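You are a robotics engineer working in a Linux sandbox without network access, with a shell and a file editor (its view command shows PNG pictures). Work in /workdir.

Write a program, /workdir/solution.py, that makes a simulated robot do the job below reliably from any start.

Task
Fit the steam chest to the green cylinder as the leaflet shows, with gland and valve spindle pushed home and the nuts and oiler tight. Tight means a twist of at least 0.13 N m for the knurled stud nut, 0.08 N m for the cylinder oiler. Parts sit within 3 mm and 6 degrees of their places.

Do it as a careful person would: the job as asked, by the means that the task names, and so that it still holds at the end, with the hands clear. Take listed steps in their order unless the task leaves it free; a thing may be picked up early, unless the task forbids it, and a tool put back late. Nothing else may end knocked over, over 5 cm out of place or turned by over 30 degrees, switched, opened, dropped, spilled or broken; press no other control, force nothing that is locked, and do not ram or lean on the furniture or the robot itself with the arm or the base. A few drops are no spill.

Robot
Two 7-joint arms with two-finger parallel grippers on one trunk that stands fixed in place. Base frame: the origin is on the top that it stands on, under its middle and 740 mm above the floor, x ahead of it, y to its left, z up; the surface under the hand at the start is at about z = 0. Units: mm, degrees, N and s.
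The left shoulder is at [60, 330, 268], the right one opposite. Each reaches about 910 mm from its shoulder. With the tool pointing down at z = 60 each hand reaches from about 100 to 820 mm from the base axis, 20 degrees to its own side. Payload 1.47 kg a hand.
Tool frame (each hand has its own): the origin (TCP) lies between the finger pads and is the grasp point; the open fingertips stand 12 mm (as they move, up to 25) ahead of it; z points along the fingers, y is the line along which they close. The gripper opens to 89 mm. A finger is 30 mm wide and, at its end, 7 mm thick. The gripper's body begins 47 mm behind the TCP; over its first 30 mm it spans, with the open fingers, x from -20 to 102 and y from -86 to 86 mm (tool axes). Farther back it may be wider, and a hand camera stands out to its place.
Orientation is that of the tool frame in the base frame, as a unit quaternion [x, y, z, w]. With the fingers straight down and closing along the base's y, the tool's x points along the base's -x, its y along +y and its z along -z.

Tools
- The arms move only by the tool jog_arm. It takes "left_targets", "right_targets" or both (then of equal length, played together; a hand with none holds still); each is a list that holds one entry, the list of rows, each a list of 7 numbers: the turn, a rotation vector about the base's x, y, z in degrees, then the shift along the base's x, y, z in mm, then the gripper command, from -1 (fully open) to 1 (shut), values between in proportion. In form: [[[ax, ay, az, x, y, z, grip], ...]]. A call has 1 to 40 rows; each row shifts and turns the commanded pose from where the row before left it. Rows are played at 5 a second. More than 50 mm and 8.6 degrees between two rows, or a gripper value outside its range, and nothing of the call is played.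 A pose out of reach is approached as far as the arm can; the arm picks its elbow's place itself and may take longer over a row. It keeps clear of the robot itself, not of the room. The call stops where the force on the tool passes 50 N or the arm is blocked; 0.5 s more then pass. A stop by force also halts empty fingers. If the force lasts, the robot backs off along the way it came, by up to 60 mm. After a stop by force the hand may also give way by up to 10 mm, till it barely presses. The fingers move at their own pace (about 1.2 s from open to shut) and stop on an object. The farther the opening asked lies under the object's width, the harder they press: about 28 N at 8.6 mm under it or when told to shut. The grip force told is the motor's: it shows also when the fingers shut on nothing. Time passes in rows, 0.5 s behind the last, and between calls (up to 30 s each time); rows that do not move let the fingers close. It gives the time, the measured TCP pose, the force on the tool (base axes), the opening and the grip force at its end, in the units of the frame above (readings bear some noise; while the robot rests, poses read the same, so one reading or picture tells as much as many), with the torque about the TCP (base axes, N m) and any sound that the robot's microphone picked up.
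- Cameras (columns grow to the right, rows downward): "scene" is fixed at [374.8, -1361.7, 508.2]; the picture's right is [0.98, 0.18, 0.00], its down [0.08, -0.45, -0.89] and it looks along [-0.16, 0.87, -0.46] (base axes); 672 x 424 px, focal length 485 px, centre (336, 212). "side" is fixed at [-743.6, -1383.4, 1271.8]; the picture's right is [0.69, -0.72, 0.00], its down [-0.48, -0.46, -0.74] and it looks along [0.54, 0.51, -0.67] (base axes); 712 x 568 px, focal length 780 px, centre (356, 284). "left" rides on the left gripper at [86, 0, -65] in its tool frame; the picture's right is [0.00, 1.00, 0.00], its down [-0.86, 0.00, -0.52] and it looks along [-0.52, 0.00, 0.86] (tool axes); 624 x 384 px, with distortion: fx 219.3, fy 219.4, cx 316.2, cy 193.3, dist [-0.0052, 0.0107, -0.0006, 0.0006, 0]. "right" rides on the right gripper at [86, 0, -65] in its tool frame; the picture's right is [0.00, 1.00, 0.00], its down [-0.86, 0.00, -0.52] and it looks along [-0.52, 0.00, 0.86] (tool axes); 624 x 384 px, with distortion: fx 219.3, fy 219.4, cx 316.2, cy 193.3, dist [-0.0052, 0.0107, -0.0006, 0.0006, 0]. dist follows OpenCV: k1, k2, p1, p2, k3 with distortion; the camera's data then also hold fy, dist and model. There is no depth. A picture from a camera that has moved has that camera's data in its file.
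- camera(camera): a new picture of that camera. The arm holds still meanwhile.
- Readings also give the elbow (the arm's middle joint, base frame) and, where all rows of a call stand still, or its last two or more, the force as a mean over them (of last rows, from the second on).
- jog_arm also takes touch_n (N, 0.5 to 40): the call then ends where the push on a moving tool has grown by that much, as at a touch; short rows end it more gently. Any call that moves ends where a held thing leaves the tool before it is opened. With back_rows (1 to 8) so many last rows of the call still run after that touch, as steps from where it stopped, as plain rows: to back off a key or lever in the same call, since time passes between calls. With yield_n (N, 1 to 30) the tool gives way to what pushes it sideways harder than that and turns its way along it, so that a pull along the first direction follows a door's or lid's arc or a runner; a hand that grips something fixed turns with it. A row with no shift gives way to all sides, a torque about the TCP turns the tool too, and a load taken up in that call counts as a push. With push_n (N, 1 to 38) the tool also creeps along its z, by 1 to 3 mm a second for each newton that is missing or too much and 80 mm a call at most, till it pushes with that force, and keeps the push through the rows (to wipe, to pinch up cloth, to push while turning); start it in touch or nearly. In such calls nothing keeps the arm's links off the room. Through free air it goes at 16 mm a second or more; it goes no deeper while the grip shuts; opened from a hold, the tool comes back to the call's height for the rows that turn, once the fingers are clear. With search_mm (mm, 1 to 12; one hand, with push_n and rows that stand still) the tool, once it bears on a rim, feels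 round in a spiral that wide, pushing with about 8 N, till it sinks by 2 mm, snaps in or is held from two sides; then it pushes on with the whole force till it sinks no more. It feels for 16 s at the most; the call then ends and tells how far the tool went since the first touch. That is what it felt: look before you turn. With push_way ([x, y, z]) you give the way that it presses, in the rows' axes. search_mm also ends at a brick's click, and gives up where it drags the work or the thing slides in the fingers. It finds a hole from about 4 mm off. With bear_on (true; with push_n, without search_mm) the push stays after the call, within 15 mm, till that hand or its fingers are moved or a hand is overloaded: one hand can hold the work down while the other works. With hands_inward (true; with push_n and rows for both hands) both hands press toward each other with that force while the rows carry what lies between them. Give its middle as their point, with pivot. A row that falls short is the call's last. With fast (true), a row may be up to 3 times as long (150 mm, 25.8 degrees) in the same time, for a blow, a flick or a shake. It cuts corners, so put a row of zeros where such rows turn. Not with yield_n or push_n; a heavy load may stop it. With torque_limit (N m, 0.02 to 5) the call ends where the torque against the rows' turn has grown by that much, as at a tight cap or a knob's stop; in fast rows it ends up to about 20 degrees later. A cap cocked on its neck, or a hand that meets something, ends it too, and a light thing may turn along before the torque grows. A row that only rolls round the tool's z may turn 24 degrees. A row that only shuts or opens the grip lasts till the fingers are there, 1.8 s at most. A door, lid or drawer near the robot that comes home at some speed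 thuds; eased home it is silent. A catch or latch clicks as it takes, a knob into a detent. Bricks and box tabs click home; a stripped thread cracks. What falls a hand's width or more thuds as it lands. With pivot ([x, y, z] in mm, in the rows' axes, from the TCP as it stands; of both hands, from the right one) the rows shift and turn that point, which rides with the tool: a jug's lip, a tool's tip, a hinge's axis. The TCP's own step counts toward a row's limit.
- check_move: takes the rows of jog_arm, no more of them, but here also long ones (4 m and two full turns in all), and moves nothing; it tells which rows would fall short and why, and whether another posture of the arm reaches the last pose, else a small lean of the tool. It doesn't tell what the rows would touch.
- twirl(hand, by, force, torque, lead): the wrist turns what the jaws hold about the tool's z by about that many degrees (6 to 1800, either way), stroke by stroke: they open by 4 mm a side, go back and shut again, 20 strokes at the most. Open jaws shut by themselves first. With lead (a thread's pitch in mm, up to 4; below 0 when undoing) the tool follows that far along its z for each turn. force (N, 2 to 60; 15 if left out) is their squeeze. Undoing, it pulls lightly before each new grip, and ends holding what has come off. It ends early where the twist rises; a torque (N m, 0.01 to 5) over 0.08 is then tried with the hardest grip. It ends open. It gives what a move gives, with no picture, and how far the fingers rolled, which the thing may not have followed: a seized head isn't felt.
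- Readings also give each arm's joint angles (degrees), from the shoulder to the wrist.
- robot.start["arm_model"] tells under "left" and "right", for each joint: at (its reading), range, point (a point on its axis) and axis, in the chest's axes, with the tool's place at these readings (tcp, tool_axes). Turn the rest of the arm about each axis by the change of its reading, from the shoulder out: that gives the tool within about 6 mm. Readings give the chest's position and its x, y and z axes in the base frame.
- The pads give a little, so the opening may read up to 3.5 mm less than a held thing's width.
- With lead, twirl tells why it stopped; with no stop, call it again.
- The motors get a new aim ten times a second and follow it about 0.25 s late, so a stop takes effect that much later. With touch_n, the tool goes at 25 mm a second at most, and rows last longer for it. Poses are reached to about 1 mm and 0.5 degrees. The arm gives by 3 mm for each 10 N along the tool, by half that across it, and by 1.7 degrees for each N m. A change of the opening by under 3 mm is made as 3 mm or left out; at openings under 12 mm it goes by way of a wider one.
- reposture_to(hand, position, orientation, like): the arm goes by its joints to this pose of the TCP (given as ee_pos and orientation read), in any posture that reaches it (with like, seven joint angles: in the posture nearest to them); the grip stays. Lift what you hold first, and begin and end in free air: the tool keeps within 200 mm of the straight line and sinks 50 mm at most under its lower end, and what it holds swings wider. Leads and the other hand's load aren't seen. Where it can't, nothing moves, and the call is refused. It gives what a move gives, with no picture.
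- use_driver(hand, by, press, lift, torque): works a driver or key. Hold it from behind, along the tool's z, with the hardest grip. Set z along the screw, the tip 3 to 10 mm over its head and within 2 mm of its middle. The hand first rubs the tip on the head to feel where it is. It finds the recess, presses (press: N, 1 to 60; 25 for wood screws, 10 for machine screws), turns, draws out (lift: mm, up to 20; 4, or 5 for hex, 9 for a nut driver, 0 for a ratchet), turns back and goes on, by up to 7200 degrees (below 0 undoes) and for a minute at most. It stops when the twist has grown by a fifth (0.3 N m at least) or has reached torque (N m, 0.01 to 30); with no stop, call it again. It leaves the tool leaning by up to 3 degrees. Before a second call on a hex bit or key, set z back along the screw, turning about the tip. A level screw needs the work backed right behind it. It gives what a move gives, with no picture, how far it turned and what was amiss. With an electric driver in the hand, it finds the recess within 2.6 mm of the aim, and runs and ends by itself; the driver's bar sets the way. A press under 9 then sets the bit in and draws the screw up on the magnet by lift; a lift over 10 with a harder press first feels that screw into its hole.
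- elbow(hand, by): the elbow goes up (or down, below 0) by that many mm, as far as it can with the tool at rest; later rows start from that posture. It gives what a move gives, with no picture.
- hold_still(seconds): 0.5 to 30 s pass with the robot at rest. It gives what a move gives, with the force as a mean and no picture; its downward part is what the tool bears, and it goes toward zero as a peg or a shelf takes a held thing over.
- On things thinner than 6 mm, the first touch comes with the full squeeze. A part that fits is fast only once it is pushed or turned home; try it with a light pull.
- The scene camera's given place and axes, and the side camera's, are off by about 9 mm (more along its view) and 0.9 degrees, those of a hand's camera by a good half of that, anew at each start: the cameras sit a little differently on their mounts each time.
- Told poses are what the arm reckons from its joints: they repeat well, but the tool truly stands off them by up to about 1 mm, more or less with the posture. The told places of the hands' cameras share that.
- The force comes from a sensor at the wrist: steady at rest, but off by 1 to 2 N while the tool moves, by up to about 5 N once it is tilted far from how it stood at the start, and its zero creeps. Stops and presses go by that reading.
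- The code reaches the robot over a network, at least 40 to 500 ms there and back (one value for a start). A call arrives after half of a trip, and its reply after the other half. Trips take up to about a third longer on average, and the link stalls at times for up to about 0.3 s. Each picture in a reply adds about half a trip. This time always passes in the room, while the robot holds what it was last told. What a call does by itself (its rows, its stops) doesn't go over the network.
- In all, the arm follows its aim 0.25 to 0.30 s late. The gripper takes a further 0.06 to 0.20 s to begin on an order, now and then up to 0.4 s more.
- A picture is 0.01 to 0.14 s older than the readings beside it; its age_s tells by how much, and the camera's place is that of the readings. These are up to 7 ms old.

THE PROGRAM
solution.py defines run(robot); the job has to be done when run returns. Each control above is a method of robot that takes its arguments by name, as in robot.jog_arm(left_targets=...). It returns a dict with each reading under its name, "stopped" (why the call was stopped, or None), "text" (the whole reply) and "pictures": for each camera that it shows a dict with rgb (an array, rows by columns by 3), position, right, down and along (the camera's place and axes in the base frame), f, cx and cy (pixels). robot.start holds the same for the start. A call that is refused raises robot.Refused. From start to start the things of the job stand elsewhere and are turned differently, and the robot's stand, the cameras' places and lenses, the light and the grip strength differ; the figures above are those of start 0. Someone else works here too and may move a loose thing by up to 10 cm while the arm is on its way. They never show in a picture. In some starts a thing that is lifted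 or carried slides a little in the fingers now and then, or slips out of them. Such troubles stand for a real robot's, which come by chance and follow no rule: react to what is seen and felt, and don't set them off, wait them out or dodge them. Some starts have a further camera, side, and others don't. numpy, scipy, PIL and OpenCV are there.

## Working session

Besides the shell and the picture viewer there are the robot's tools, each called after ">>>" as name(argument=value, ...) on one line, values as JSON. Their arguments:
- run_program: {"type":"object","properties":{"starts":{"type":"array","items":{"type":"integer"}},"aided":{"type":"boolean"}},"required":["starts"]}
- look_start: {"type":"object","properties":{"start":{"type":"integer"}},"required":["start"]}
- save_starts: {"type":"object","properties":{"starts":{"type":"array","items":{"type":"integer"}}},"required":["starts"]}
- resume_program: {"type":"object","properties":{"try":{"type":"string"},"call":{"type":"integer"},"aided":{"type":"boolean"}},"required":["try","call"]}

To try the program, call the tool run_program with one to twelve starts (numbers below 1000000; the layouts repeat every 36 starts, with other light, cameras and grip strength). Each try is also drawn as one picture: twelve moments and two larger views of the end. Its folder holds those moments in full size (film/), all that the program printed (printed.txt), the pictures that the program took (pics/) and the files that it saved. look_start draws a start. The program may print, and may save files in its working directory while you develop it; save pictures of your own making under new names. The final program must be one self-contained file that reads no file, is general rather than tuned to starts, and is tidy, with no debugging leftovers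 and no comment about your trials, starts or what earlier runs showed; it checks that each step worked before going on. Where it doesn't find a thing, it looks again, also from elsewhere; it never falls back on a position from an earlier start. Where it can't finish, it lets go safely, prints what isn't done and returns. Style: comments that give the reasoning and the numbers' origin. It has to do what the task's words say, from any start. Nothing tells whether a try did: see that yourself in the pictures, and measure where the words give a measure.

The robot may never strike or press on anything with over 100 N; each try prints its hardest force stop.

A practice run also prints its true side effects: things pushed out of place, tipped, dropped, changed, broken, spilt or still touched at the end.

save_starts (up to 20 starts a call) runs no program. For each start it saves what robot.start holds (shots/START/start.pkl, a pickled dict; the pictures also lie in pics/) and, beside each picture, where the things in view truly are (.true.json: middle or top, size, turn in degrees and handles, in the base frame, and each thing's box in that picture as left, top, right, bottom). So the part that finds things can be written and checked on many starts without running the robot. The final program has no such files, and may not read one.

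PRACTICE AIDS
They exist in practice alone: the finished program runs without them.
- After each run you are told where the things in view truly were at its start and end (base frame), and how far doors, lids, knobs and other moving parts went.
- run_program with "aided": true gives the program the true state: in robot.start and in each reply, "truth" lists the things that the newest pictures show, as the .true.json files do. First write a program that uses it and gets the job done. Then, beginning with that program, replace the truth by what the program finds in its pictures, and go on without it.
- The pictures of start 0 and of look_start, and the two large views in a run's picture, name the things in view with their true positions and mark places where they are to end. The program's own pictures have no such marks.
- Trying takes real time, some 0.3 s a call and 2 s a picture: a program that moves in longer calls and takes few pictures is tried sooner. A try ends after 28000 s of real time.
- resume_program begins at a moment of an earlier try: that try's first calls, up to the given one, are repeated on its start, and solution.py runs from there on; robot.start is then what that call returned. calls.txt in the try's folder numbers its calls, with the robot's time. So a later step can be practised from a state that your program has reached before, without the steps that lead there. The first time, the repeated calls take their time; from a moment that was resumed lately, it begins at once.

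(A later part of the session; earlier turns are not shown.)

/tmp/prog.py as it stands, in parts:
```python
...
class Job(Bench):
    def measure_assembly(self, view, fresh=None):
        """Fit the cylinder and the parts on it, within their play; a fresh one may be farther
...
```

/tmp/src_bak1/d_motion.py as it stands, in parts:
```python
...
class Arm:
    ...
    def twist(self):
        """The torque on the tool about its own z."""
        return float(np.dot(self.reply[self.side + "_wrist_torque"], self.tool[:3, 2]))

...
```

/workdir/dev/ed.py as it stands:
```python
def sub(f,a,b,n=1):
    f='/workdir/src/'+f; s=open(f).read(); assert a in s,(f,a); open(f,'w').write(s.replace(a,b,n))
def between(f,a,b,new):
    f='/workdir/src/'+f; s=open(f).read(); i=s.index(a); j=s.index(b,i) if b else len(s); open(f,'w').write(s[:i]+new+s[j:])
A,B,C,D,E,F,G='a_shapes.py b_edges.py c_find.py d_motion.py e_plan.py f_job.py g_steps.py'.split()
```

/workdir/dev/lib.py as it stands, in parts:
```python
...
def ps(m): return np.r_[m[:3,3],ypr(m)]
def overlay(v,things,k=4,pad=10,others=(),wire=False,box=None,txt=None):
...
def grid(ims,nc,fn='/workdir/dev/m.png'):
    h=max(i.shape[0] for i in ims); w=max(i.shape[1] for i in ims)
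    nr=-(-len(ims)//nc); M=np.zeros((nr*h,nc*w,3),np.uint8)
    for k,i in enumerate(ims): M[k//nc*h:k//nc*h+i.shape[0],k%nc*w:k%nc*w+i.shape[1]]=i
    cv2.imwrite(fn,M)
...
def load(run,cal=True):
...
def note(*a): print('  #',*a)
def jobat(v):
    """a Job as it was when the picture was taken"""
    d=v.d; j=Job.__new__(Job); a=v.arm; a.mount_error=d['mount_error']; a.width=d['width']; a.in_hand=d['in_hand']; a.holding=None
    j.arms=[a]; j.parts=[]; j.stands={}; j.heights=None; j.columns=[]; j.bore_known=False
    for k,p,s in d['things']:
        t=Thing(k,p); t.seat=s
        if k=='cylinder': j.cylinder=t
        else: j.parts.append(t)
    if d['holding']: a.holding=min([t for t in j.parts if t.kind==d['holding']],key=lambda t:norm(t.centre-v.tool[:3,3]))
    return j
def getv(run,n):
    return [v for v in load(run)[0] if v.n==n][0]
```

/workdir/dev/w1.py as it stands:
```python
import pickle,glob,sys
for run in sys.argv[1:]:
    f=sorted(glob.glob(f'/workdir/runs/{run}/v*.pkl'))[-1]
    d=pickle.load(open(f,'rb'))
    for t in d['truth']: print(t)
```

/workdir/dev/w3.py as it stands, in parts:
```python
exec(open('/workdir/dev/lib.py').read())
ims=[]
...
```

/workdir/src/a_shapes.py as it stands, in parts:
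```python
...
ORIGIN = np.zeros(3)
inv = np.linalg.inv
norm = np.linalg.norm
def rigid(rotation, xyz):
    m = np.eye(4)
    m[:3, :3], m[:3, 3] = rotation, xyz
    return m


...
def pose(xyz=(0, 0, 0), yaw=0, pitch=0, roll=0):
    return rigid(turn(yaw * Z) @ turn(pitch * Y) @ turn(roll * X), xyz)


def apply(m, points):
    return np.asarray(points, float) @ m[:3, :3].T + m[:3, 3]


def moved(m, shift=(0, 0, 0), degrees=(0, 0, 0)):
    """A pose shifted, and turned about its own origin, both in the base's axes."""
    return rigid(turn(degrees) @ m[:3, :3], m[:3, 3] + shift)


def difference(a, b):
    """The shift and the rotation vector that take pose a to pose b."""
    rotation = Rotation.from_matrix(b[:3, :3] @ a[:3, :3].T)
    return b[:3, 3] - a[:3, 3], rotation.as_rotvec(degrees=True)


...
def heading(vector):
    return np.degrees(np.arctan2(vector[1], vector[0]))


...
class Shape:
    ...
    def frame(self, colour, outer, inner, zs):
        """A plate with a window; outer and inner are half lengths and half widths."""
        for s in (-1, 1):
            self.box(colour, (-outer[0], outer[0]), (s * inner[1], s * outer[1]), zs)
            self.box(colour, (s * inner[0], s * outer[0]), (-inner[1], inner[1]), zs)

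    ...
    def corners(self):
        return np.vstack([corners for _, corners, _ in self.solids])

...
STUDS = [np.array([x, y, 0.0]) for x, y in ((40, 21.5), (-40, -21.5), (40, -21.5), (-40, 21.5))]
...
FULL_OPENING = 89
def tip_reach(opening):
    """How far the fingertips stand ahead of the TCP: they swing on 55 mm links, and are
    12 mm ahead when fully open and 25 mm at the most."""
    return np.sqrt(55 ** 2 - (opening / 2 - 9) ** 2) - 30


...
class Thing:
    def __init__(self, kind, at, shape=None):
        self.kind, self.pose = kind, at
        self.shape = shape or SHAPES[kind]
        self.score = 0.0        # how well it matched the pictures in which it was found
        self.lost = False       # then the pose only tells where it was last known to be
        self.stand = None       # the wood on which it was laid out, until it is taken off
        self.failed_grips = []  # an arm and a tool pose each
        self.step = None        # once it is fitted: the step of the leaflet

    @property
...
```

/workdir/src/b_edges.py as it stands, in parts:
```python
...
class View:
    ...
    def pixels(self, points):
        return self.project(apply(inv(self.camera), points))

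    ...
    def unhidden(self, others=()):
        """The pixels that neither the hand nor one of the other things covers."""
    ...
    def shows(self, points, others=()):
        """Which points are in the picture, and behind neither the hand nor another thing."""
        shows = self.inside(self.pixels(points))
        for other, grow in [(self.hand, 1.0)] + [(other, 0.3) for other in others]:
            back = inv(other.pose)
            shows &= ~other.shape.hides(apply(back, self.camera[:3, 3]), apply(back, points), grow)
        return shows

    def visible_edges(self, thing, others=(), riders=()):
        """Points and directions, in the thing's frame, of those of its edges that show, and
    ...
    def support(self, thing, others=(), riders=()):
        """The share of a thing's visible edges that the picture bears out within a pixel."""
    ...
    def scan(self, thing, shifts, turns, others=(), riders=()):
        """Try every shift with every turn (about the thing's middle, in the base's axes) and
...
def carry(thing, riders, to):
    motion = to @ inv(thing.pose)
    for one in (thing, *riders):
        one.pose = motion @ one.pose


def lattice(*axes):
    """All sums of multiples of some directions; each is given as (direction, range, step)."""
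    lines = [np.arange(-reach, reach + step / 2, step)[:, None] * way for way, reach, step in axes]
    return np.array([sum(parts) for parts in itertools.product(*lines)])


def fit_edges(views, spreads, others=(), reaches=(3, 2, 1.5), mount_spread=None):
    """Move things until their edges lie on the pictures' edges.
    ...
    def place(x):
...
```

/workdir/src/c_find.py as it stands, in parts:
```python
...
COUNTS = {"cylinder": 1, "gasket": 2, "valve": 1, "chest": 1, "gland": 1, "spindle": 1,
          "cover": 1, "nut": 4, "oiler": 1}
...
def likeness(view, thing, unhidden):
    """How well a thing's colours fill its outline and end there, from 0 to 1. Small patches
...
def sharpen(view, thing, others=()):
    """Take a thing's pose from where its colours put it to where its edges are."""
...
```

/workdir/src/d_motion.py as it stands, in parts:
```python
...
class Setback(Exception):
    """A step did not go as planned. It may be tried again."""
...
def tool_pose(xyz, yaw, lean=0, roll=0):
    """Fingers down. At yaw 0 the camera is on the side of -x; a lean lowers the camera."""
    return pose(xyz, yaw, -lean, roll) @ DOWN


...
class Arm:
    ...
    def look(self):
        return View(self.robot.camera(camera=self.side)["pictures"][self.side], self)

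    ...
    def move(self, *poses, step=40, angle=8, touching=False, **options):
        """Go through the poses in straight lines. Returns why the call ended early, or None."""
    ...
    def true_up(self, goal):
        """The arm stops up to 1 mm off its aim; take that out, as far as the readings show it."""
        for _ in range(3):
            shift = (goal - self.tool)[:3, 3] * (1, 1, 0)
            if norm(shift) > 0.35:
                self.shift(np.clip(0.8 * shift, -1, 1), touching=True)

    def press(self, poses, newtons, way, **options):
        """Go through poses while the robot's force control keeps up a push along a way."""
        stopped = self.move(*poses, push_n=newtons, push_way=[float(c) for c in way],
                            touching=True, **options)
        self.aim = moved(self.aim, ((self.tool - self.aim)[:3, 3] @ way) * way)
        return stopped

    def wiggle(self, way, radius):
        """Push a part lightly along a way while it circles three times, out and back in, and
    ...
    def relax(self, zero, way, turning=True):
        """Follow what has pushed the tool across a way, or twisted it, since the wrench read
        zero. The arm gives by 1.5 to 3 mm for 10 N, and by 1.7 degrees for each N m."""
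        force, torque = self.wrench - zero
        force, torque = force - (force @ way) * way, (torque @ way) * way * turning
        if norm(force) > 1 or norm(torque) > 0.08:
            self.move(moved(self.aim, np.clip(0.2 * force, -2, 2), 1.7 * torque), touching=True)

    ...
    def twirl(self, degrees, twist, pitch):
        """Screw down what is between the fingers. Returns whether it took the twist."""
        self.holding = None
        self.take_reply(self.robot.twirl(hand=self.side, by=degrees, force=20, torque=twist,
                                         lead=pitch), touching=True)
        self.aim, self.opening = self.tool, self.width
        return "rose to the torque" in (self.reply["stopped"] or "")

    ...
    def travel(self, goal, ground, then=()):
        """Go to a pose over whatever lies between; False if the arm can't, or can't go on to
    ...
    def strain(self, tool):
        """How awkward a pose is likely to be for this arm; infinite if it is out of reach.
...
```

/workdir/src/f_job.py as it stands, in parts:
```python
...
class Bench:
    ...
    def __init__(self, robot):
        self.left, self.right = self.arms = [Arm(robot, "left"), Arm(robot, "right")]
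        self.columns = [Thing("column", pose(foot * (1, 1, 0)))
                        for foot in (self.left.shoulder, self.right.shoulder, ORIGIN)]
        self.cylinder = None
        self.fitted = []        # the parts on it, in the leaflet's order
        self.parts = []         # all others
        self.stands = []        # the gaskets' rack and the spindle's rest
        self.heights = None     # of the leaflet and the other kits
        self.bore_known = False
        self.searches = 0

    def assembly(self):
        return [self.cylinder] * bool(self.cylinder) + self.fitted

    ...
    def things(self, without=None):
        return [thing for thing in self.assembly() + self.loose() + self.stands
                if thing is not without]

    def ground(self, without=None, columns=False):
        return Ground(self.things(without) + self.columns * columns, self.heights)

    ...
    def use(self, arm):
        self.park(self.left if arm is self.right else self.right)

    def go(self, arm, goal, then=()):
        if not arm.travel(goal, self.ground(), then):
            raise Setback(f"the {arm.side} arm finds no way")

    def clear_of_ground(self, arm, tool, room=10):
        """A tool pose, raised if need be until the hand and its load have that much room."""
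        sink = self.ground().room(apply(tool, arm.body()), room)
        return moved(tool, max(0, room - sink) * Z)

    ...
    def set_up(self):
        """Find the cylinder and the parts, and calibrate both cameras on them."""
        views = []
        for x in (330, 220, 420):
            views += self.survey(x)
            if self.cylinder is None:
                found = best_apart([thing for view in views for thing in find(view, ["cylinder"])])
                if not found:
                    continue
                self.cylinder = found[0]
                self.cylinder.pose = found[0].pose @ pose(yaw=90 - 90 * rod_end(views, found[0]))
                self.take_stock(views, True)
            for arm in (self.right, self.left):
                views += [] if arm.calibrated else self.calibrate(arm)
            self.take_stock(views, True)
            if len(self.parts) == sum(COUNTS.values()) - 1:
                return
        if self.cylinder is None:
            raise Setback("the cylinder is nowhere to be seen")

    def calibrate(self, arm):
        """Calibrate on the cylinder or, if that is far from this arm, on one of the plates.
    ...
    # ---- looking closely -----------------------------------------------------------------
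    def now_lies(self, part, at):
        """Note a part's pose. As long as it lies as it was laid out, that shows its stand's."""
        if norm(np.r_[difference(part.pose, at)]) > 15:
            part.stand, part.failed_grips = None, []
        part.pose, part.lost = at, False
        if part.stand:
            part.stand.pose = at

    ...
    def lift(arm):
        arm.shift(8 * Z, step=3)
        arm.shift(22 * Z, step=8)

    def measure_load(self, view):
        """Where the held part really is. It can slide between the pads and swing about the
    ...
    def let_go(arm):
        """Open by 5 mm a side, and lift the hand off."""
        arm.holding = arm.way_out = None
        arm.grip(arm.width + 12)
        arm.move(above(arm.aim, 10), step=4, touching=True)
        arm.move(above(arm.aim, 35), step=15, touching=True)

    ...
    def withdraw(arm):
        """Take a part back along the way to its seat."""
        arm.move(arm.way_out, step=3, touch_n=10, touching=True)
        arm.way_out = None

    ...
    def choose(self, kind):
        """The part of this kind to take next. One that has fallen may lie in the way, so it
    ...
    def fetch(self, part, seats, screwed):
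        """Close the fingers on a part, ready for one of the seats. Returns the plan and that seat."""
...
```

```bash
cd /workdir && cat > src/g_steps.py <<'EOF'


# ------------------------------------------------------------------------------------------
# The assembly
# ------------------------------------------------------------------------------------------
def any_yaw(place, step):
    return [pose(place, yaw) for yaw in range(0, 360, step)]


def any_roll(place):
    return [pose(place, roll=roll) for roll in range(0, 360, 60)]


# A step of the leaflet, in the cylinder's frame. The part goes to one of its seats along way,
# from lead mm before it, where it is still 4 to 6 mm clear. It counts as fitted within slack of
# its seat. One that is screwed on goes the last mm on a thread, until it takes the twist.
Step = collections.namedtuple("Step", "name kind seats way lead slack thread pitch twist",
                              defaults=(0, 0, 0))
STEPS = [
    Step("the first gasket", "gasket", any_yaw(78 * Z, 180), -Z, 56, (2, 2, 1.5)),
    # The chest's window leaves the valve 1 mm on either side.
    Step("the slide valve", "valve", any_yaw(78 * Z, 180), -Z, 8, (1.3, 0.9, 1.5)),
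    Step("the chest", "chest", [pose(80 * Z)], -Z, 54, (2, 2, 1.5)),
    Step("the gland", "gland", any_roll((48, 0, 93)), -X, 18, (2, 2.5, 2.5)),
    Step("the valve spindle", "spindle", any_roll((62, 0, 93)), -X, 110, (2, 2.5, 2.5)),
    Step("the second gasket", "gasket", any_yaw(106 * Z, 180), -Z, 28, (2, 2, 2)),
    Step("the cover", "cover", any_yaw(108 * Z, 180), -Z, 26, (2, 2, 2)),
    # The twists are 0.03 to 0.04 N m over those asked for, as the wrist's reading scatters by 0.02.
    *(Step(f"nut {number}", "nut", any_yaw(stud + 116 * Z, 30), -Z, 18, (2.5, 2.5, 2), 5, 0.8, 0.16)
      for number, stud in enumerate(STUDS, 1)),
    Step("the oiler", "oiler", any_yaw(126 * Z, 30), -Z, 12, (2.5, 2.5, 2), 3.5, 1.0, 0.12),
]


class Job(Bench):
    # ---- where a part stands, compared with its seat -------------------------------------
    def offset(self, part, step):
        """The seat nearest to a part, and the part's shift and angle from it. A part with many
        seats is round, and may stand turned any way about its axis."""
        at = inv(self.cylinder.pose) @ part.pose
        seat = min(step.seats, key=lambda seat: norm(difference(seat, at)[1]))
        shift, degrees = difference(seat, at)
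        return seat, shift, norm(np.cross(degrees, step.way) if len(step.seats) > 2 else degrees)

    def seated(self, part, step):
        _, shift, angle = self.offset(part, step)
        beyond = np.clip(shift @ step.way, 0, 2)        # it can't be: that is the camera's error
        return (np.abs(shift - beyond * step.way) < step.slack).all() and angle < 4

    def on_its_way(self, part, step):
        """Whether a part is on its studs or in its bore, so that it can't be lifted away."""
        _, shift, angle = self.offset(part, step)
        return step.kind != "valve" and angle < 10 and norm(np.cross(shift, step.way)) < 4 \
            and -4 < -shift @ step.way < step.lead - 5

    def look_at_seat(self, arm, seat, grip, then=()):
        """A picture with the seat under the camera and any load out of the line of sight. The
        hand is turned as it is for fitting, so that the arm's errors are much the same."""
        at = self.cylinder.pose @ seat
        tool = rigid((at @ grip)[:3, :3], at[:3, 3]) @ pose((-45, 0, -80))
        self.go(arm, self.clear_of_ground(arm, tool), then)
        return arm.look()

    def measure_at_seat(self, view, part, step):
        """Find a part at its seat or on the way there; returns whether it shows. Only the valve
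        has no guide, and can be far off sideways."""
        seat, others = self.offset(part, step)[0], self.things()
        x, y, z = self.cylinder.pose[:3, :3].T
        way, reach = self.cylinder.pose[:3, :3] @ step.way, min(step.lead - 5, 30) / 2
        part.pose = self.cylinder.pose @ seat
        if step.kind == "valve":
            view.scan(part, lattice((x, 18, 0.5), (y, 5, 0.5)), lattice((z, 6, 2)), others)
            spread = [1, 1, 0.3, 0.3, 0.3, 1.5]
        else:
            view.scan(part, lattice((way, reach, 0.5), (y, 0.5, 0.5)) - reach * way, [ORIGIN], others)
            spread = [0.7, 0.7, 0.7, 1, 1, 1]
        fit_edges([view], {part: spread}, others, reaches=(2, 1.5))
        edges = view.support(part, others)
        colours = likeness(view, part, view.unhidden([view.arm.holding] * bool(view.arm.holding)))
        note("seated", part.kind, *self.offset(part, step)[1:], round(edges, 2), round(colours, 2))
        return edges > 0.45 and edges + colours > 0.9

    # ---- bringing a part to its seat -----------------------------------------------------
    def tool_before(self, arm, step, seat, distance):
        """Where the tool is when its load is that far from its seat."""
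        return self.cylinder.pose @ pose(-distance * step.way) @ seat @ inv(arm.in_hand)

    def distance_left(self, arm, step, seat):
        return float((seat - inv(self.cylinder.pose) @ arm.tool @ arm.in_hand)[:3, 3] @ step.way)

    def take_aim(self, arm, step, seat):
        """Carry the load to the start of its way, measuring it and the assembly as it nears."""
        view = self.look_at_seat(arm, seat, inv(arm.in_hand), [
            self.tool_before(arm, step, seat, distance) for distance in (step.lead, 0)])
        for again in (step.way[2] == 0, False):     # a level way starts far from that view
            self.measure_load(view)
            self.measure_assembly(view)
            start = self.tool_before(arm, step, seat, step.lead)
            arm.move(moved(start, max(arm.aim[2, 3] - start[2, 3], 0) * Z), step=20)
            arm.way_out = start
            if not arm.move(start, step=5, touch_n=5):
                arm.true_up(start)
            if not again:
                break
            view = arm.look()

    def slide_in(self, arm, step, seat, stop):
        """Advance the load at 6 mm a second until it bears, or is stop mm from its seat. The
        play on the studs is 0.7 mm and the arm is no truer than that, so a part often catches;
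        from there on it is steered by feel alone. Returns whether it got there."""
        way, zero = self.cylinder.pose[:3, :3] @ step.way, arm.wrench
        left, catches = self.distance_left(arm, step, seat), 0
        for _ in range(12):
            before = left
            arm.shift((left - (stop or -2)) * way, step=1.2, touch_n=3, touching=True)
            arm.relax(zero, way)
            left = self.distance_left(arm, step, seat)
            note("slide", step.kind, round(left, 1), (arm.wrench - zero).ravel())
            catches = catches + 1 if left > before - 1 else 1
            # The distance is good to 2 mm or so; in doubt, a part is there if it goes no farther.
            arrived = left < stop + (1.8 if catches == 1 else 3.5)
            if arrived or catches > 4:
                break
            # Before it has entered, a part may be farther off than its play.
            arm.wiggle(way, 1.4 + 0.4 * (catches - 1) * (left > step.lead - 8))
            arm.relax(zero, way)
        if arrived and step.way[2] == 0:
            # Push it home, with half of the force that would shift the cylinder. Then ease
            # off, or it would spring back when let go.
            arm.press([arm.aim] * 6, 6, way)
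            arm.shift(0.3 * min((arm.force - zero[0]) @ way, 0) * way, touching=True)
            note("eased", round(self.distance_left(arm, step, seat), 1), (arm.wrench - zero).ravel())
        return arrived

    def insert(self, plan, step, seat):
        """Bring the held part to its seat, or to the start of its thread."""
        arm = plan.arm
        for _ in range(3):
            if arm.way_out is None:
                self.take_aim(arm, step, seat)
            if self.slide_in(arm, step, seat, step.thread or plan.lift):
                return
            self.withdraw(arm)
        raise Setback(f"the {step.kind} catches on its way in")

    def screw_down(self, plan, step, seat):
        """Turn the part between the fingers until it takes the twist twice running."""
        arm, planned, tight = plan.arm, inv(plan.grip), 0
        shift, degrees = difference(arm.in_hand, planned)
        arm.holding = arm.way_out = None
        if norm(shift) > 2 or norm(degrees[:2]) > 2:
            # It has slid in the fingers, which have to turn about its axis.
            part_at, arm.in_hand = arm.tool @ arm.in_hand, planned
            arm.grip(plan.opening)
            arm.move(part_at @ plan.grip, step=2, angle=2, touch_n=6, touching=True)
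        for _ in range(8):
            # The fingers follow the pitch even if the part does not. They must not come to rub
            # on the cover, which would pass for the twist.
            left = self.distance_left(arm, step, seat)
            if left < 0:
                arm.shift((0.5 - left) * Z, touching=True)
            tight = tight + 1 if arm.twirl(1200, step.twist, step.pitch) else 0
            note("twirl", round(self.distance_left(arm, step, seat), 1), tight)
            if tight == 2:
                return
        raise Setback(f"the {step.kind} does not get tight")

    def bring(self, part, step):
        """Take a part, fit it and let go. Returns the arm and its grip."""
        guided = self.on_its_way(part, step)
        seats = [self.offset(part, step)[0]] if guided else step.seats
        plan, seat = self.fetch(part, [pose(-part.miss) @ s for s in seats], step.twist > 0)
        arm, guided = plan.arm, self.on_its_way(part, step)
        try:
            if not guided:
                self.lift(arm)
                self.insert(plan, step, seat)
            elif self.distance_left(arm, step, seat) > (step.thread or plan.lift) + 2:
                arm.way_out = self.tool_before(arm, step, seat, step.lead)
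                self.insert(plan, step, seat)
            if step.twist:
                self.screw_down(plan, step, seat)
        finally:
            part.lost |= arm.holding is not part
        self.let_go(arm)
        part.pose, part.lost = self.cylinder.pose @ seat, True      # until it has been seen
        return arm, plan.grip

    def push_home(self, part, step):
        """Push the gland or the spindle in with the edge of the shut fingers, whose tips reach
        5 mm below its axis. Returns the arm and its pose on the part."""
        seat, out = step.seats[0], self.offset(part, step)[1][0]
        end = part.shape.corners[:, 0].max()
        grips = [tool_pose((end + 15, 0, tip_reach(0) - 5), yaw) for yaw in (180, 0)]
        for arm, grip in sorted(itertools.product(self.arms, grips), key=lambda option: (
                option[0].strain(self.cylinder.pose @ seat @ option[1]) + 40 * option[0].parked)):
            self.use(arm)
            arm.opening, arm.in_hand = 0, inv(grip)
            start, home = (self.tool_before(arm, step, seat, d) for d in (max(out, 0) + 8, 0))
            if arm.travel(moved(start, 30 * Z), self.ground(), [start, home]):
                pushed = not arm.move(start, step=4, touch_n=5) and self.slide_in(arm, step, seat, 0)
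                arm.shift(4 * self.cylinder.pose[:3, 0], step=2, touching=True)
                arm.shift(30 * Z, step=10, touching=True)
                if not pushed:
                    raise Setback(f"the {step.kind} does not go home")
                return arm, grip
        raise Setback(f"neither arm can get at the {step.kind}")

    def inspect(self, part, step, arm, grip):
        """See that a part is in its place."""
        arm.opening = FULL_OPENING
        view = self.look_at_seat(arm, step.seats[0] if step.way[2] == 0 else
                                 self.offset(part, step)[0], grip)
        part.lost = False
        self.measure_assembly(view)
        part.lost = not self.measure_at_seat(view, part, step)
        if step.kind == "valve" and not part.lost:
            # The same grip would err the same way again, so the next try aims off by that much.
            part.miss = np.clip(part.miss + 0.7 * self.offset(part, step)[1], -1.5, 1.5) * (1, 1, 0)
        if part.lost or not self.seated(part, step):
            raise Setback(f"the {step.kind} is not in its place")

    def fit(self, step):
        part = self.choose(step.kind)
        if step.way[2] == 0 and self.on_its_way(part, step):
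            self.inspect(part, step, *self.push_home(part, step))
        elif step.twist or not self.seated(part, step):
            self.inspect(part, step, *self.bring(part, step))
        self.parts.remove(part)
        self.fitted.append(part)
        part.step = step

    def finish(self):
        """The spindle and the gland are only pushed in, and can work out while the nuts are
        tightened. The spindle's head pushes both home again."""
        spindle = next(part for part in self.fitted if part.kind == "spindle")
        self.inspect(spindle, spindle.step, *self.push_home(spindle, spindle.step))

    def next_task(self):
        """The name of what is to be done next, and the call that does it."""
        if not self.ready:
            return "finding the parts", self.set_up
        if len(self.fitted) < len(STEPS):
            step = STEPS[len(self.fitted)]
            return step.name, lambda: self.fit(step)
        return "pushing the spindle home", self.finish
EOF
python - <<'EOF'
exec(open('/workdir/dev/ed.py').read())
sub(A,'''        self.step = None        # once it is fitted: the step of the leaflet
''','''        self.miss = ORIGIN      # by how much it missed its seat before
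        self.step = None        # once it is fitted: the step of the leaflet
''')
sub(F,'''        self.bore_known = False
        self.searches = 0
''','''        self.ready = self.bore_known = False
        self.searches = 0
''')
sub(F,'''            if len(self.parts) == sum(COUNTS.values()) - 1:
                return
        if self.cylinder is None:
            raise Setback("the cylinder is nowhere to be seen")
''','''            if len(self.parts) == sum(COUNTS.values()) - 1:
                break
        if self.cylinder is None:
            raise Setback("the cylinder is nowhere to be seen")
        self.ready = True
''')
sub(F,'''    def now_lies(self, part, at):''','''    def measure_assembly(self, view):
        """Fit the cylinder, and the parts on it within their play. It stands loose, so it is
        searched for farther off if it is not where it was."""
        cylinder, riders, held = self.cylinder, self.fitted, view.arm.holding
        others, before = self.things() + [held] * bool(held), [t.pose for t in self.assembly()]
        if len(view.visible_edges(cylinder, others, riders)[0]) < 50:
            return
        spreads = {cylinder: [1.5, 1.5, 0.7, 0.1, 0.1, 0.7],
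                   **{part: [0.3, 0.3, 0.1, 0.1, 0.1, 0.3] for part in riders}}
        for reach, spacing, turns, enough in ((4, 0.5, (1.5, 0.75), 0.4), (110, 2, (21, 3), 0.6)):
            carry(cylinder, riders, pose((*cylinder.pose[:2, 3], 0), heading(cylinder.pose[:, 0])))
            view.scan(cylinder, lattice((X, reach, spacing), (Y, reach, spacing)),
                      lattice((Z, *turns)), others, riders)
            fit_edges([view], spreads, others)
            note("assembly", ps(cylinder.pose), round(view.support(cylinder, others, riders), 2), len(view.visible_edges(cylinder, others, riders)[0]))
            if view.support(cylinder, others, riders) > enough:
                return
            for thing, at in zip(self.assembly(), before):
                thing.pose = at

    def now_lies(self, part, at):''')
EOF
cat > /tmp/e.py <<'EOF'
s=open('/workdir/dev/lib.py').read()
i=s.index('def jobat'); j=s.index('def getv')
s=s[:i]+'''def jobat(v):
    """a Job as it was when the picture was taken"""
    d=v.d; j=Job.__new__(Job); a=v.arm; a.mount_error=d['mount_error']; a.width=d['width']; a.in_hand=d['in_hand']; a.holding=None
    j.arms=[a]; j.parts=[]; j.fitted=[]; j.stands=[]; j.heights=None; j.columns=[]; j.bore_known=False
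    for k,p,s in d['things']:
        t=Thing(k,p)
        if k=='cylinder': j.cylinder=t
        elif k in('rack','rest'): j.stands.append(t)
        elif s is None or isinstance(s,str): j.parts.append(t); t.lost=s=='lost'
        else:
            t.step=STEPS[s] if np.ndim(s)==0 else min([x for x in STEPS if x.kind==k],key=lambda x:norm(x.seats[0][:3,3]-s[:3,3])); j.fitted.append(t)
    j.fitted.sort(key=lambda t:[x.name for x in STEPS].index(t.step.name))
    if d['holding']: a.holding=min([t for t in j.parts if t.kind==d['holding']],key=lambda t:norm(t.centre-v.tool[:3,3]))
    return j
'''+s[j:]
open('/workdir/dev/lib.py','w').write(s)
EOF
python /tmp/e.py
cat > dev/y1.py <<'EOF'
# offline: measure_assembly / measure_at_seat on the views of earlier runs
exec(open('/workdir/dev/lib.py').read())
import re
OUT=[]
def note(*a): OUT.append(a)
for run in sys.argv[1:]:
    V,_=load(run); log=open(f'/workdir/runs/{run}/log.txt').read().split('\n'); tag={}
    for i,l in enumerate(log):
        m=re.match(r'(\d+) camera',l)
        if m and '# assembly' in log[i+1]: tag[int(m[1])]='seated' in log[i+2]
    for v in V:
        if v.n not in tag: continue
        j=jobat(v); OUT.clear(); part=None
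        if tag[v.n]:
            st=STEPS[len(j.fitted)]; part=min([t for t in j.parts if t.kind==st.kind],key=lambda t:norm(t.centre-j.cylinder.centre-60*Z))
            part.pose=j.cylinder.pose@j.offset(part,st)[0]
        ld=''
        if v.arm.holding:
            b=v.arm.in_hand; ok=j.measure_load(v); ld='load %s %.2f %s'%(v.arm.holding.kind,v.support(v.arm.holding,j.assembly()),(v.arm.in_hand-b)[:3,3].round(1))
        t0=time.time(); j.measure_assembly(v)
        C=[t for t in v.truth if t.kind=='cylinder']
        e=(ps(j.cylinder.pose)-ps(C[0].pose))[:4].round(1) if C else None
        s=''
        if part:
            ok=j.measure_at_seat(v,part,st); o=OUT[-1]; s='SEAT %s %s %.1f e%.2f c%.2f %s'%(o[1],o[2].round(1),o[3],o[4],o[5],'' if ok and j.seated(part,st) else 'NO')
            T=min([t for t in v.truth if t.kind==st.kind],key=lambda t:norm(t.centre-part.centre),default=None)
            if T and C and st.kind in('valve','gland','spindle'): s+=' true '+str((apply(inv(C[0].pose),T.centre)-apply(st.seats[0],T.shape.middle)).round(0))
        print(run[-7:],v.n,e,[o[2:] for o in OUT if o[0]=='assembly'],ld,s)
EOF
python dev/y1.py 044_start41 044_start44 044_start5 | cut -c1-150
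```

```text
start41 60 [ 0.4  0.1 -0.3 -0.2] [(0.86, 209)] load gasket 0.92 [-0.1 -0.2  0.2] 
start41 77 [ 0.3  0.1 -0.3 -0.3] [(0.71, 301)]  SEAT gasket [0.6 0.5 0.3] 0.1 e1.00 c0.93 
start41 89 [ 0.6  0.4 -0.1 -0.2] [(0.83, 363)] load valve 0.87 [-2.6 -0.3  0.4] 
start41 98 [ 0.5  0.3  0.1 -0.2] [(0.76, 339)]  SEAT valve [ 2.2  0.7 -0. ] 0.9 e0.89 c0.86 NO true [2. 1. 0.]
start41 114 [ 0.3  0.2 -0.1 -0.2] [(0.8, 358)]  SEAT valve [ 2.5  0.3 -0. ] 0.4 e0.93 c0.87 NO true [2. 0. 0.]
start41 130 [ 0.5  0.1 -0.1 -0.2] [(0.84, 358)]  SEAT valve [ 4.3 -0.4 -0. ] 0.8 e0.93 c0.87 NO true [4. 0. 0.]
start41 145 [ 0.5  0.3 -0.1 -0.4] [(0.81, 247)] load chest 0.96 [-0.4 -0.2  0.3] 
start41 160 [ 0.3 -0.1  0.1 -0.3] [(0.63, 188)]  SEAT chest [ 0.5  0.7 -0.5] 0.2 e0.97 c0.64 
start41 234 [-0.8  0.6 -0.  -0.2] [(0.7, 195)] load gland 0.67 [ 2.1  0.1 -0. ] 
start41 238 [-0.4  0.5  0.2 -0.4] [(0.84, 167)] load gland 0.71 [-0.3  0.   0.3] 
start41 254 [-0.6  0.8  0.2 -0.1] [(0.75, 193)]  SEAT gland [ 0.4 -0.8 -0.2] 0.3 e1.00 c0.49  true [ 0.  0. -1.]
start41 266 [-1.2  1.4  0.7 -0.2] [(0.73, 322)] load spindle 0.86 [ 3.3 -0.1 -1.3] 
start41 272 [-0.2  4.   0.6  0.4] [(0.7, 136)] load spindle 0.90 [ 0.5  0.  -0.6] 
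start41 286 [-1.   1.8  0.6 -0.2] [(0.73, 369)]  SEAT spindle [ 0.1 -0.1  0.2] 0.3 e0.68 c0.35  true [-0.  0. -1.]
start44 60 [-0.8  1.4 -0.2  0.1] [(0.92, 207)] load gasket 0.95 [1.1 0.2 0.9] 
start44 74 [-0.8  1.4  0.1  0.1] [(0.78, 303)]  SEAT gasket [-0.6 -0.4 -0.3] 0.3 e1.00 c0.96 
start44 88 [ 1.  -0.5  0.2 -0.3] [(0.72, 365)] load valve 0.96 [-0.3 -0.3  0.3] 
start44 103 [ 0.9 -0.4 -0.1 -0.3] [(0.69, 347)]  SEAT valve [-3.1  1.4  0. ] 0.6 e0.93 c0.88 NO true [-3.  1.  0.]
start44 116 [ 1.3 -0.7 -0.1 -0.3] [(0.7, 347)]  SEAT valve [-3.1  0.3 -0. ] 0.2 e1.00 c0.88 NO true [-3.  0.  0.]
start44 131 [ 1.  -0.8  0.1 -0.2] [(0.66, 326)]  SEAT valve [-3.  -0.4 -0.1] 0.3 e0.93 c0.88 NO true [-3. -1.  0.]
start44 146 [ 1.5 -0.3 -0.  -0.4] [(0.71, 229)] load chest 0.92 [-0.1  0.1  6.6] 
start44 171 [ 1.5 -0.1  0.  -0.1] [(0.66, 189)]  SEAT chest [-0.4  0.6 -0.5] 0.3 e0.98 c0.62 
start44 188 [ 1.7  0.   0.1 -0.1] [(0.65, 196)]  SEAT chest [-0.3 -0.2 -0.5] 0.4 e0.99 c0.62 
start44 209 [ 1.6  0.2  0.2 -0.1] [(0.62, 199)]  SEAT chest [-0.5 -0.4 -0.4] 0.3 e0.99 c0.62 
start44 230 [ 1.9  0.3  0.2 -0.1] [(0.66, 192)]  SEAT chest [-0.5 -0.5 -0.5] 0.3 e1.00 c0.62 
start44 260 [ 1.4  0.1 -0.9  0.2] [(0.85, 269)] load chest 0.92 [-0.7  0.1 -0. ] 
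start44 280 [ 1.3 -0.7  0.2  0.3] [(0.75, 199)]  SEAT chest [-0.4  0.8 -0.4] 0.3 e0.95 c0.63 
start44 305 [ 1.6 -0.7 -0.4  0.1] [(0.78, 210)] load gland 0.62 [-0.8 -0.1  0.4] 
start44 311 [ 1.8 -0.5 -0.2  0.1] [(0.8, 194)] load gland 0.68 [-1.2 -0.  -0.1] 
start44 327 [ 1.9 -0.8 -0.2  0.1] [(0.78, 200)]  SEAT gland [ 0.1  1.1 -0.2] 0.3 e0.96 c0.48  true [ 1.  2. -1.]
start44 339 [ 1.7 -1.5  0.  -0. ] [(0.74, 298)] load spindle 0.86 [ 0.3 -0.1 -0.8] 
start44 342 [ 2.2  1.1 -0.5  0.4] [(0.65, 134)] load spindle 0.82 [ 0.7  0.1 -1. ] 
start44 356 [ 1.9 -1.1  0.3  0.2] [(0.75, 366)]  SEAT spindle [2.1 1.  0.1] 0.6 e0.62 c0.32 NO true [-0.  1. -1.]
start44 376 [ 1.8 -0.7  0.1 -0. ] [(0.69, 366)]  SEAT spindle [2.3 0.6 0.2] 0.5 e0.68 c0.34 NO true [-0.  1. -1.]
start44 390 [-0.7  1.  -0.6  0.5] [(0.81, 311)] load gasket 0.94 [0.8 0.2 0.8] 
start44 406 [-0.8  1.1  0.1  0.5] [(0.82, 283)]  SEAT gasket [-0.8  0.7 -0.4] 0.1 e1.00 c0.90 
start44 440 [ 1.7 -0.1 -0.4  0.7] [(0.78, 156)] load cover 0.92 [-1.8 -0.2  2.1] 
start44 459 [ 0.7 -0.8 -0.6 -0.1] [(0.56, 187)]  SEAT cover [0.8 0.2 0.8] 0.8 e0.62 c0.73 
start44 480 [ 1.3 -0.6 -0.7  0.2] [(0.63, 195)]  SEAT cover [-0.4  0.5  0.1] 0.4 e0.87 c0.80 
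start44 492 [ 1.2 -0.7  0.   0. ] [(0.68, 247)] load nut 1.00 [1.1 0.1 0.6] 
start44 659 [ 1.1 -0.9  0.4 -0.2] [(0.67, 264)]  SEAT nut [ 0.  -0.1  0.3] 0.1 e1.00 c0.72 
start44 671 [ 0.6 -0.7 -0.1 -0. ] [(0.9, 111)] load nut 1.00 [-0.7 -0.1  0.3] 
start44 687 [ 0.8 -1.5  0.5  0.5] [(0.79, 90)]  SEAT nut [0.1 0.4 1.1] 0.1 e1.00 c0.83 
start44 699 [ 0.9 -1.2 -0.1 -0.1] [(0.76, 313)] load nut 1.00 [-1.4 -0.1  0.1] 
start44 761 [ 0.9 -1.   0.2 -0. ] [(0.76, 298)]  SEAT nut [0.  0.1 0.1] 0.3 e1.00 c0.84 
start44 773 [ 1.1 -1.   0.  -0. ] [(0.86, 232)] load nut 1.00 [-1.1 -0.   0.2] 
start44 790 [ 1.4 -0.8  0.4 -0.1] [(0.89, 221)]  SEAT nut [ 0.2 -0.5 -0.1] 0.2 e1.00 c0.85 
start44 819 [ 1.  -0.9  0.2 -0.1] [(0.84, 320)] load oiler 0.68 [-1.4  0.6  0.3] 
start44 860 [ 1.2 -0.1  0.2 -0.1] [(0.82, 312)]  SEAT oiler [-0.1  0.8  2.5] 0.8 e0.77 c0.81 NO
_start5 60 [ 0.6  1.2 -0.2 -0.3] [(0.85, 207)] load gasket 1.00 [-0.8  0.6  0.5] 
_start5 75 [ 0.5  0.9 -0.2 -0.3] [(0.73, 301)]  SEAT gasket [-0.1  0.3  0.1] 0.5 e0.99 c0.94 
_start5 87 [ 0.5  1.2  0.1 -0.3] [(0.87, 326)] load valve 0.88 [-0.3  0.6  0.7] 
_start5 102 [ 0.3  1.2 -0.1 -0.3] [(0.79, 304)]  SEAT valve [-0.4  1.5 -0.1] 0.2 e0.91 c0.91 NO true [-1.  2.  0.]
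_start5 119 [ 0.3  0.9 -0.  -0.3] [(0.8, 310)]  SEAT valve [ 1.2 -0.1 -0.1] 0.7 e0.91 c0.91  true [1. 0. 0.]
_start5 154 [ 0.6  1.  -0.2 -0.2] [(0.83, 239)] load chest 0.96 [-1.9  0.8  0.7] 
_start5 178 [ 0.4  1.2  0.1 -0.3] [(0.79, 191)]  SEAT chest [-0.4  0.3 -0.6] 0.4 e0.99 c0.61 
_start5 192 [-0.2 -0.9 -0.5 -0.3] [(0.79, 225)] load gland 0.74 [-0.1 -1.2  0.6] 
_start5 198 [-0.3 -0.8 -0.2 -0.1] [(0.87, 196)] load gland 0.68 [-0.7  0.1  0.3] 
_start5 217 [-0.1 -0.7 -0.4 -0.1] [(0.78, 208)]  SEAT gland [ 0.2  0.9 -0.2] 0.2 e0.96 c0.50  true [ 0.  1. -1.]
_start5 229 [-0.3 -0.5  0.4 -0.2] [(0.76, 296)] load spindle 0.88 [ 0.4 -1.4 -0.5] 
_start5 235 [ 0.2  1.6  0.1 -0.2] [(0.78, 95)] load spindle 0.86 [ 0.3  0.3 -0.8] 
_start5 253 [-0.6 -0.6  0.2 -0.4] [(0.76, 371)]  SEAT spindle [ 2.7 -0.3  0.4] 0.8 e0.79 c0.34 NO true [-2. -1. -1.]
_start5 270 [ 0.3  1.1 -0.1 -0.4] [(0.8, 329)] load gasket 0.98 [-0.2  0.6  1.4] 
_start5 279 [ 0.4  1.2 -0.1 -0.4] [(0.75, 285)]  SEAT gasket [0.1 0.7 4.1] 4.0 e0.94 c0.88 NO
_start5 296 [ 0.2  1.5 -0.1 -0.4] [(0.75, 276)]  SEAT gasket [-0.3  0.   0.2] 0.4 e0.92 c0.89 
_start5 310 [ 0.  -1.  -0.1  0.1] [(0.86, 240)] load cover 0.97 [ 1.7 -0.9  2.5] 
_start5 324 [-0.4 -0.7 -0.5  0.1] [(0.63, 131)]  SEAT cover [-0.3  0.6  1.4] 0.4 e0.79 c0.87 
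_start5 336 [ 0.2 -1.  -0.2  0. ] [(0.66, 248)] load nut 0.98 [ 3.1 -1.1  0.5] 
_start5 352 [-0.1 -0.9 -0.3  0. ] [(0.68, 249)] load nut 0.98 [-0.3  0.   0.4] 
_start5 370 [ 0.1 -0.7 -0.2 -0.1] [(0.64, 246)] load nut 0.98 [-0.3  0.   0.4] 
_start5 516 [-0.4 -0.8 -0.8 -0.2] [(0.7, 230)]  SEAT nut [-0.  0.  0.] 0.2 e0.89 c0.68 
_start5 528 [-0.7 -0.5 -1.2 -0.1] [(0.79, 177)] load nut 1.00 [ 1.7 -1.1  0.2] 
_start5 544 [-0.8 -0.9 -1.3  0.1] [(0.82, 147)]  SEAT nut [0.1 0.  0.9] 0.1 e1.00 c0.85 
_start5 556 [-0.5 -0.9 -1.  -0.2] [(0.83, 347)] load nut 0.98 [-1.4 -1.1  0.1] 
_start5 673 [-0.  -0.4 -0.8 -0.5] [(0.83, 327)]  SEAT nut [0.3 0.2 0.2] 0.2 e1.00 c0.52 
_start5 685 [ 0.5 -0.5 -0.2 -0.2] [(0.86, 242)] load nut 0.98 [ 0.3 -1.1  0.1] 
_start5 702 [ 0.5 -0.5 -0.1 -0.3] [(0.86, 296)]  SEAT nut [-0.  -0.2  0.7] 0.2 e1.00 c0.79 
_start5 731 [ 0.  -0.7 -0.7 -0.3] [(0.85, 339)] load oiler 0.77 [-0.3 -1.  -0. ] 
_start5 765 [-0.2 -0.9 -0.4 -0.3] [(0.88, 331)]  SEAT oiler [ 0.3 -0.4  2.5] 0.3 e0.86 c0.83 NO
```

```bash
cd /workdir && python dev/w1.py 044_start44 044_start5 044_start1 | grep -i "oiler\|spindle\|gland"; cat > /tmp/t.py <<'EOF'
exec(open('/workdir/dev/lib.py').read())
ims=[]
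for run,n in (('044_start44',356),('044_start5',253),('044_start41',286),('044_start5',765)):
    v=getv(run,n); j=jobat(v)
    st=STEPS[len(j.fitted)]; part=min([t for t in j.parts if t.kind==st.kind],key=lambda t:norm(t.centre-j.cylinder.centre-60*Z))
    part.pose=j.cylinder.pose@j.offset(part,st)[0]
    j.measure_assembly(v); j.measure_at_seat(v,part,st)
    c=v.pixels(apply(part.pose,(5,0,0) if st.kind=='spindle' else (0,0,15))).astype(int)
    ims.append(overlay(v,[part],k=5,others=j.assembly(),box=(*(c-50),*(c+50)),txt=str(n)))
grid(ims,2)
EOF
python /tmp/t.py
```

```text
{'name': 'brass gland', 'centre': [300.0, -32.0, 92.0], 'size': [26.0, 23.0, 20.0], 'yaw': -88.0, 'tilt': 12, 'foot_top_z': [80.0, 105.0]}
{'name': 'valve spindle', 'centre': [299.0, -6.0, 92.0], 'size': [128.0, 15.0, 15.0], 'yaw': -88.0, 'tilt': 34, 'foot_top_z': [80.0, 104.0]}
{'name': 'cylinder oiler', 'centre': [298.0, 18.0, 145.0], 'size': [26.0, 26.0, 38.0], 'yaw': 121.0, 'tilt': 0, 'foot_top_z': [126.0, 164.0]}
{'name': 'brass gland', 'centre': [295.0, -35.0, 92.0], 'size': [26.0, 23.0, 20.0], 'yaw': -89.0, 'tilt': 12, 'foot_top_z': [80.0, 105.0]}
{'name': 'valve spindle', 'centre': [295.0, -8.0, 92.0], 'size': [128.0, 15.0, 15.0], 'yaw': -90.0, 'tilt': 26, 'foot_top_z': [81.0, 104.0]}
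{'name': 'cylinder oiler', 'centre': [296.0, 14.0, 145.0], 'size': [26.0, 26.0, 38.0], 'yaw': 166.0, 'tilt': 0, 'foot_top_z': [126.0, 164.0]}
{'name': 'brass gland', 'centre': [297.0, 67.0, 92.0], 'size': [26.0, 23.0, 20.0], 'yaw': -90.0, 'tilt': 12, 'foot_top_z': [80.0, 105.0]}
{'name': 'valve spindle', 'centre': [297.0, 93.0, 92.0], 'size': [128.0, 15.0, 15.0], 'yaw': -90.0, 'tilt': 4, 'foot_top_z': [83.0, 102.0]}
{'name': 'cylinder oiler', 'centre': [295.0, 117.0, 145.0], 'size': [26.0, 26.0, 38.0], 'yaw': 123.0, 'tilt': 0, 'foot_top_z': [126.0, 164.0]}
{'name': 'spindle rest', 'centre': [98.0, -105.0, 14.0], 'size': [100.0, 35.0, 27.0], 'yaw': -102.0, 'tilt': 0, 'foot_top_z': [0.0, 27.0]}
  # assembly [297.86  15.86   0.28 -89.82   0.05   0.05] 0.75 366
  # seated spindle [2.08 1.02 0.15] 0.5567618352426029 0.62 0.32
  # assembly [295.45  14.44   0.17 -90.43   0.06  -0.08] 0.76 371
  # seated spindle [ 2.72 -0.31  0.36] 0.8048436487985483 0.79 0.34
  # assembly [294.98  16.8    0.6  -90.2    0.07   0.01] 0.73 369
  # seated spindle [ 0.14 -0.13  0.23] 0.27528785040490367 0.68 0.35
  # assembly [294.81  14.08  -0.44 -90.25   0.02  -0.09] 0.88 331
  # seated oiler [ 0.32 -0.41  2.54] 0.2691379058745561 0.86 0.83
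```

View /workdir/dev/m.png

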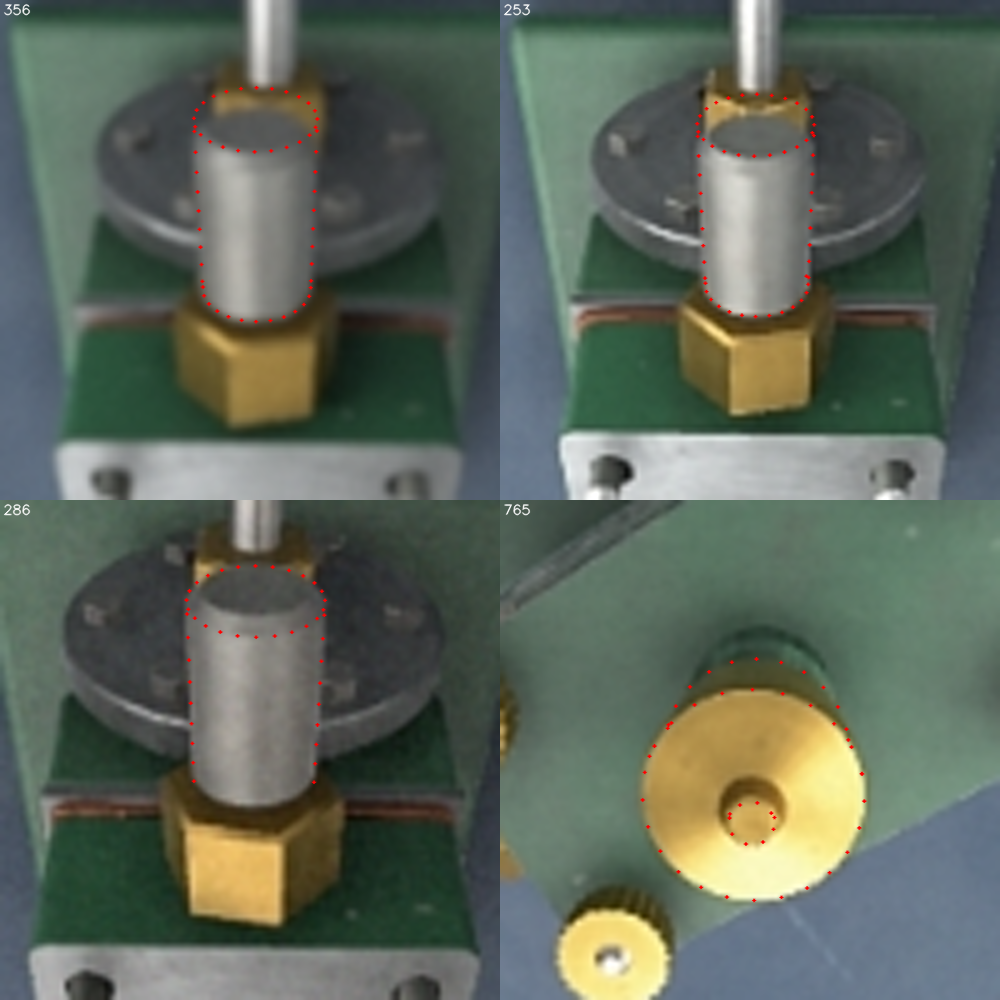

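```bash
cd /workdir && cat > /tmp/t.py <<'EOF'
exec(open('/workdir/dev/lib.py').read())
ims=[]
for run,n,kind in (('044_start56',698,'oiler'),('044_start56',707,'oiler'),('044_start56',715,'oiler'),('044_start56',724,'oiler'),('044_start56',168,'spindle'),('044_start56',5,'spindle')):
    v=getv(run,n); j=jobat(v)
    if n==5: v=getv(run,183); j=jobat(v)
    part=[t for t in j.parts if t.kind==kind][0]
    if v.arm.holding: j.measure_load(v)
    else: sharpen(v,part)
    c=v.pixels(apply(part.pose,(10,0,0) if kind=='spindle' else (0,0,19))).astype(int)
    ims.append(overlay(v,[part],k=4,box=(*np.maximum(c-55,0),*(c+55)),txt=str(n)))
grid(ims,3)
EOF
python /tmp/t.py
```

```text
Traceback (most recent call last):
  File "/tmp/t.py", line 4, in <module>
    v=getv(run,n); j=jobat(v)
                     ~~~~~^^^
  File "<string>", line 62, in jobat
KeyError: 'things'
```

View /workdir/dev/m.png

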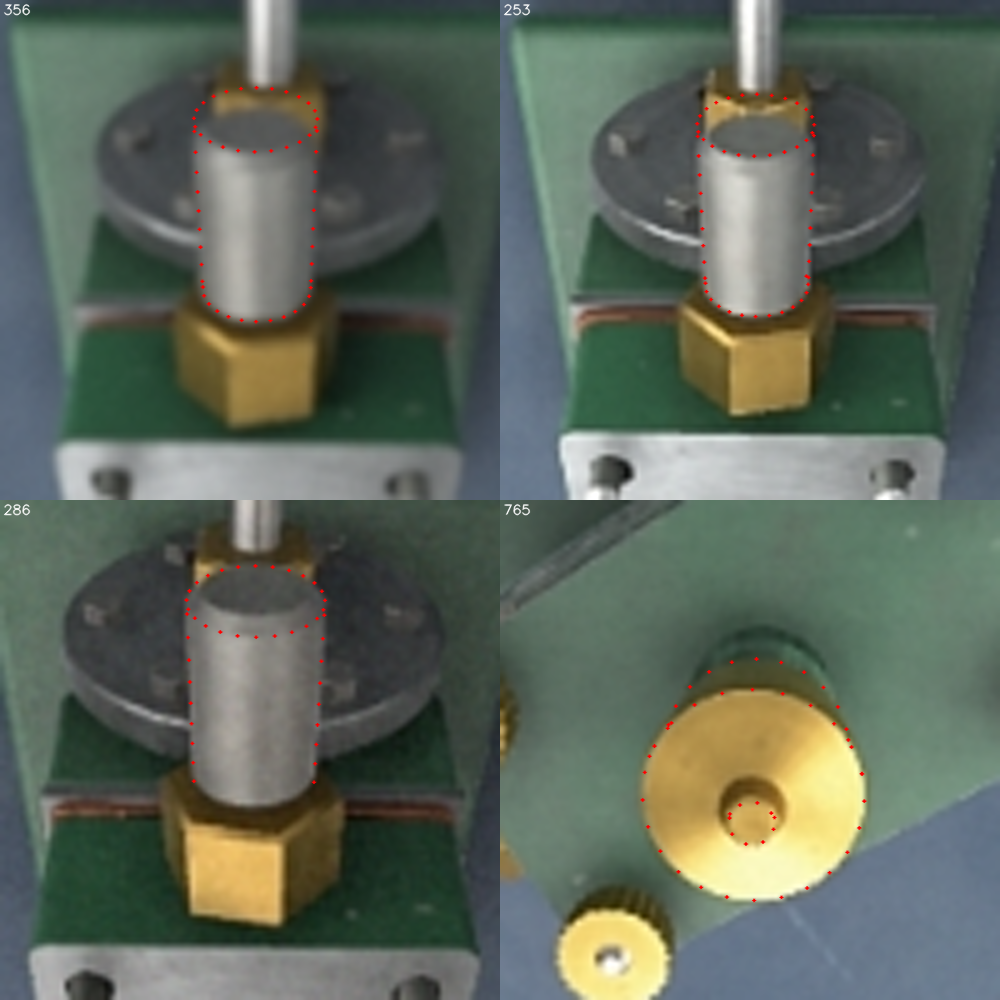

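```bash
cd /workdir && sed -i "s/('044_start56',5,'spindle')/('044_start56',183,'spindle')/; /if n==5/d" /tmp/t.py && python /tmp/t.py
```

```text
(no output)
```

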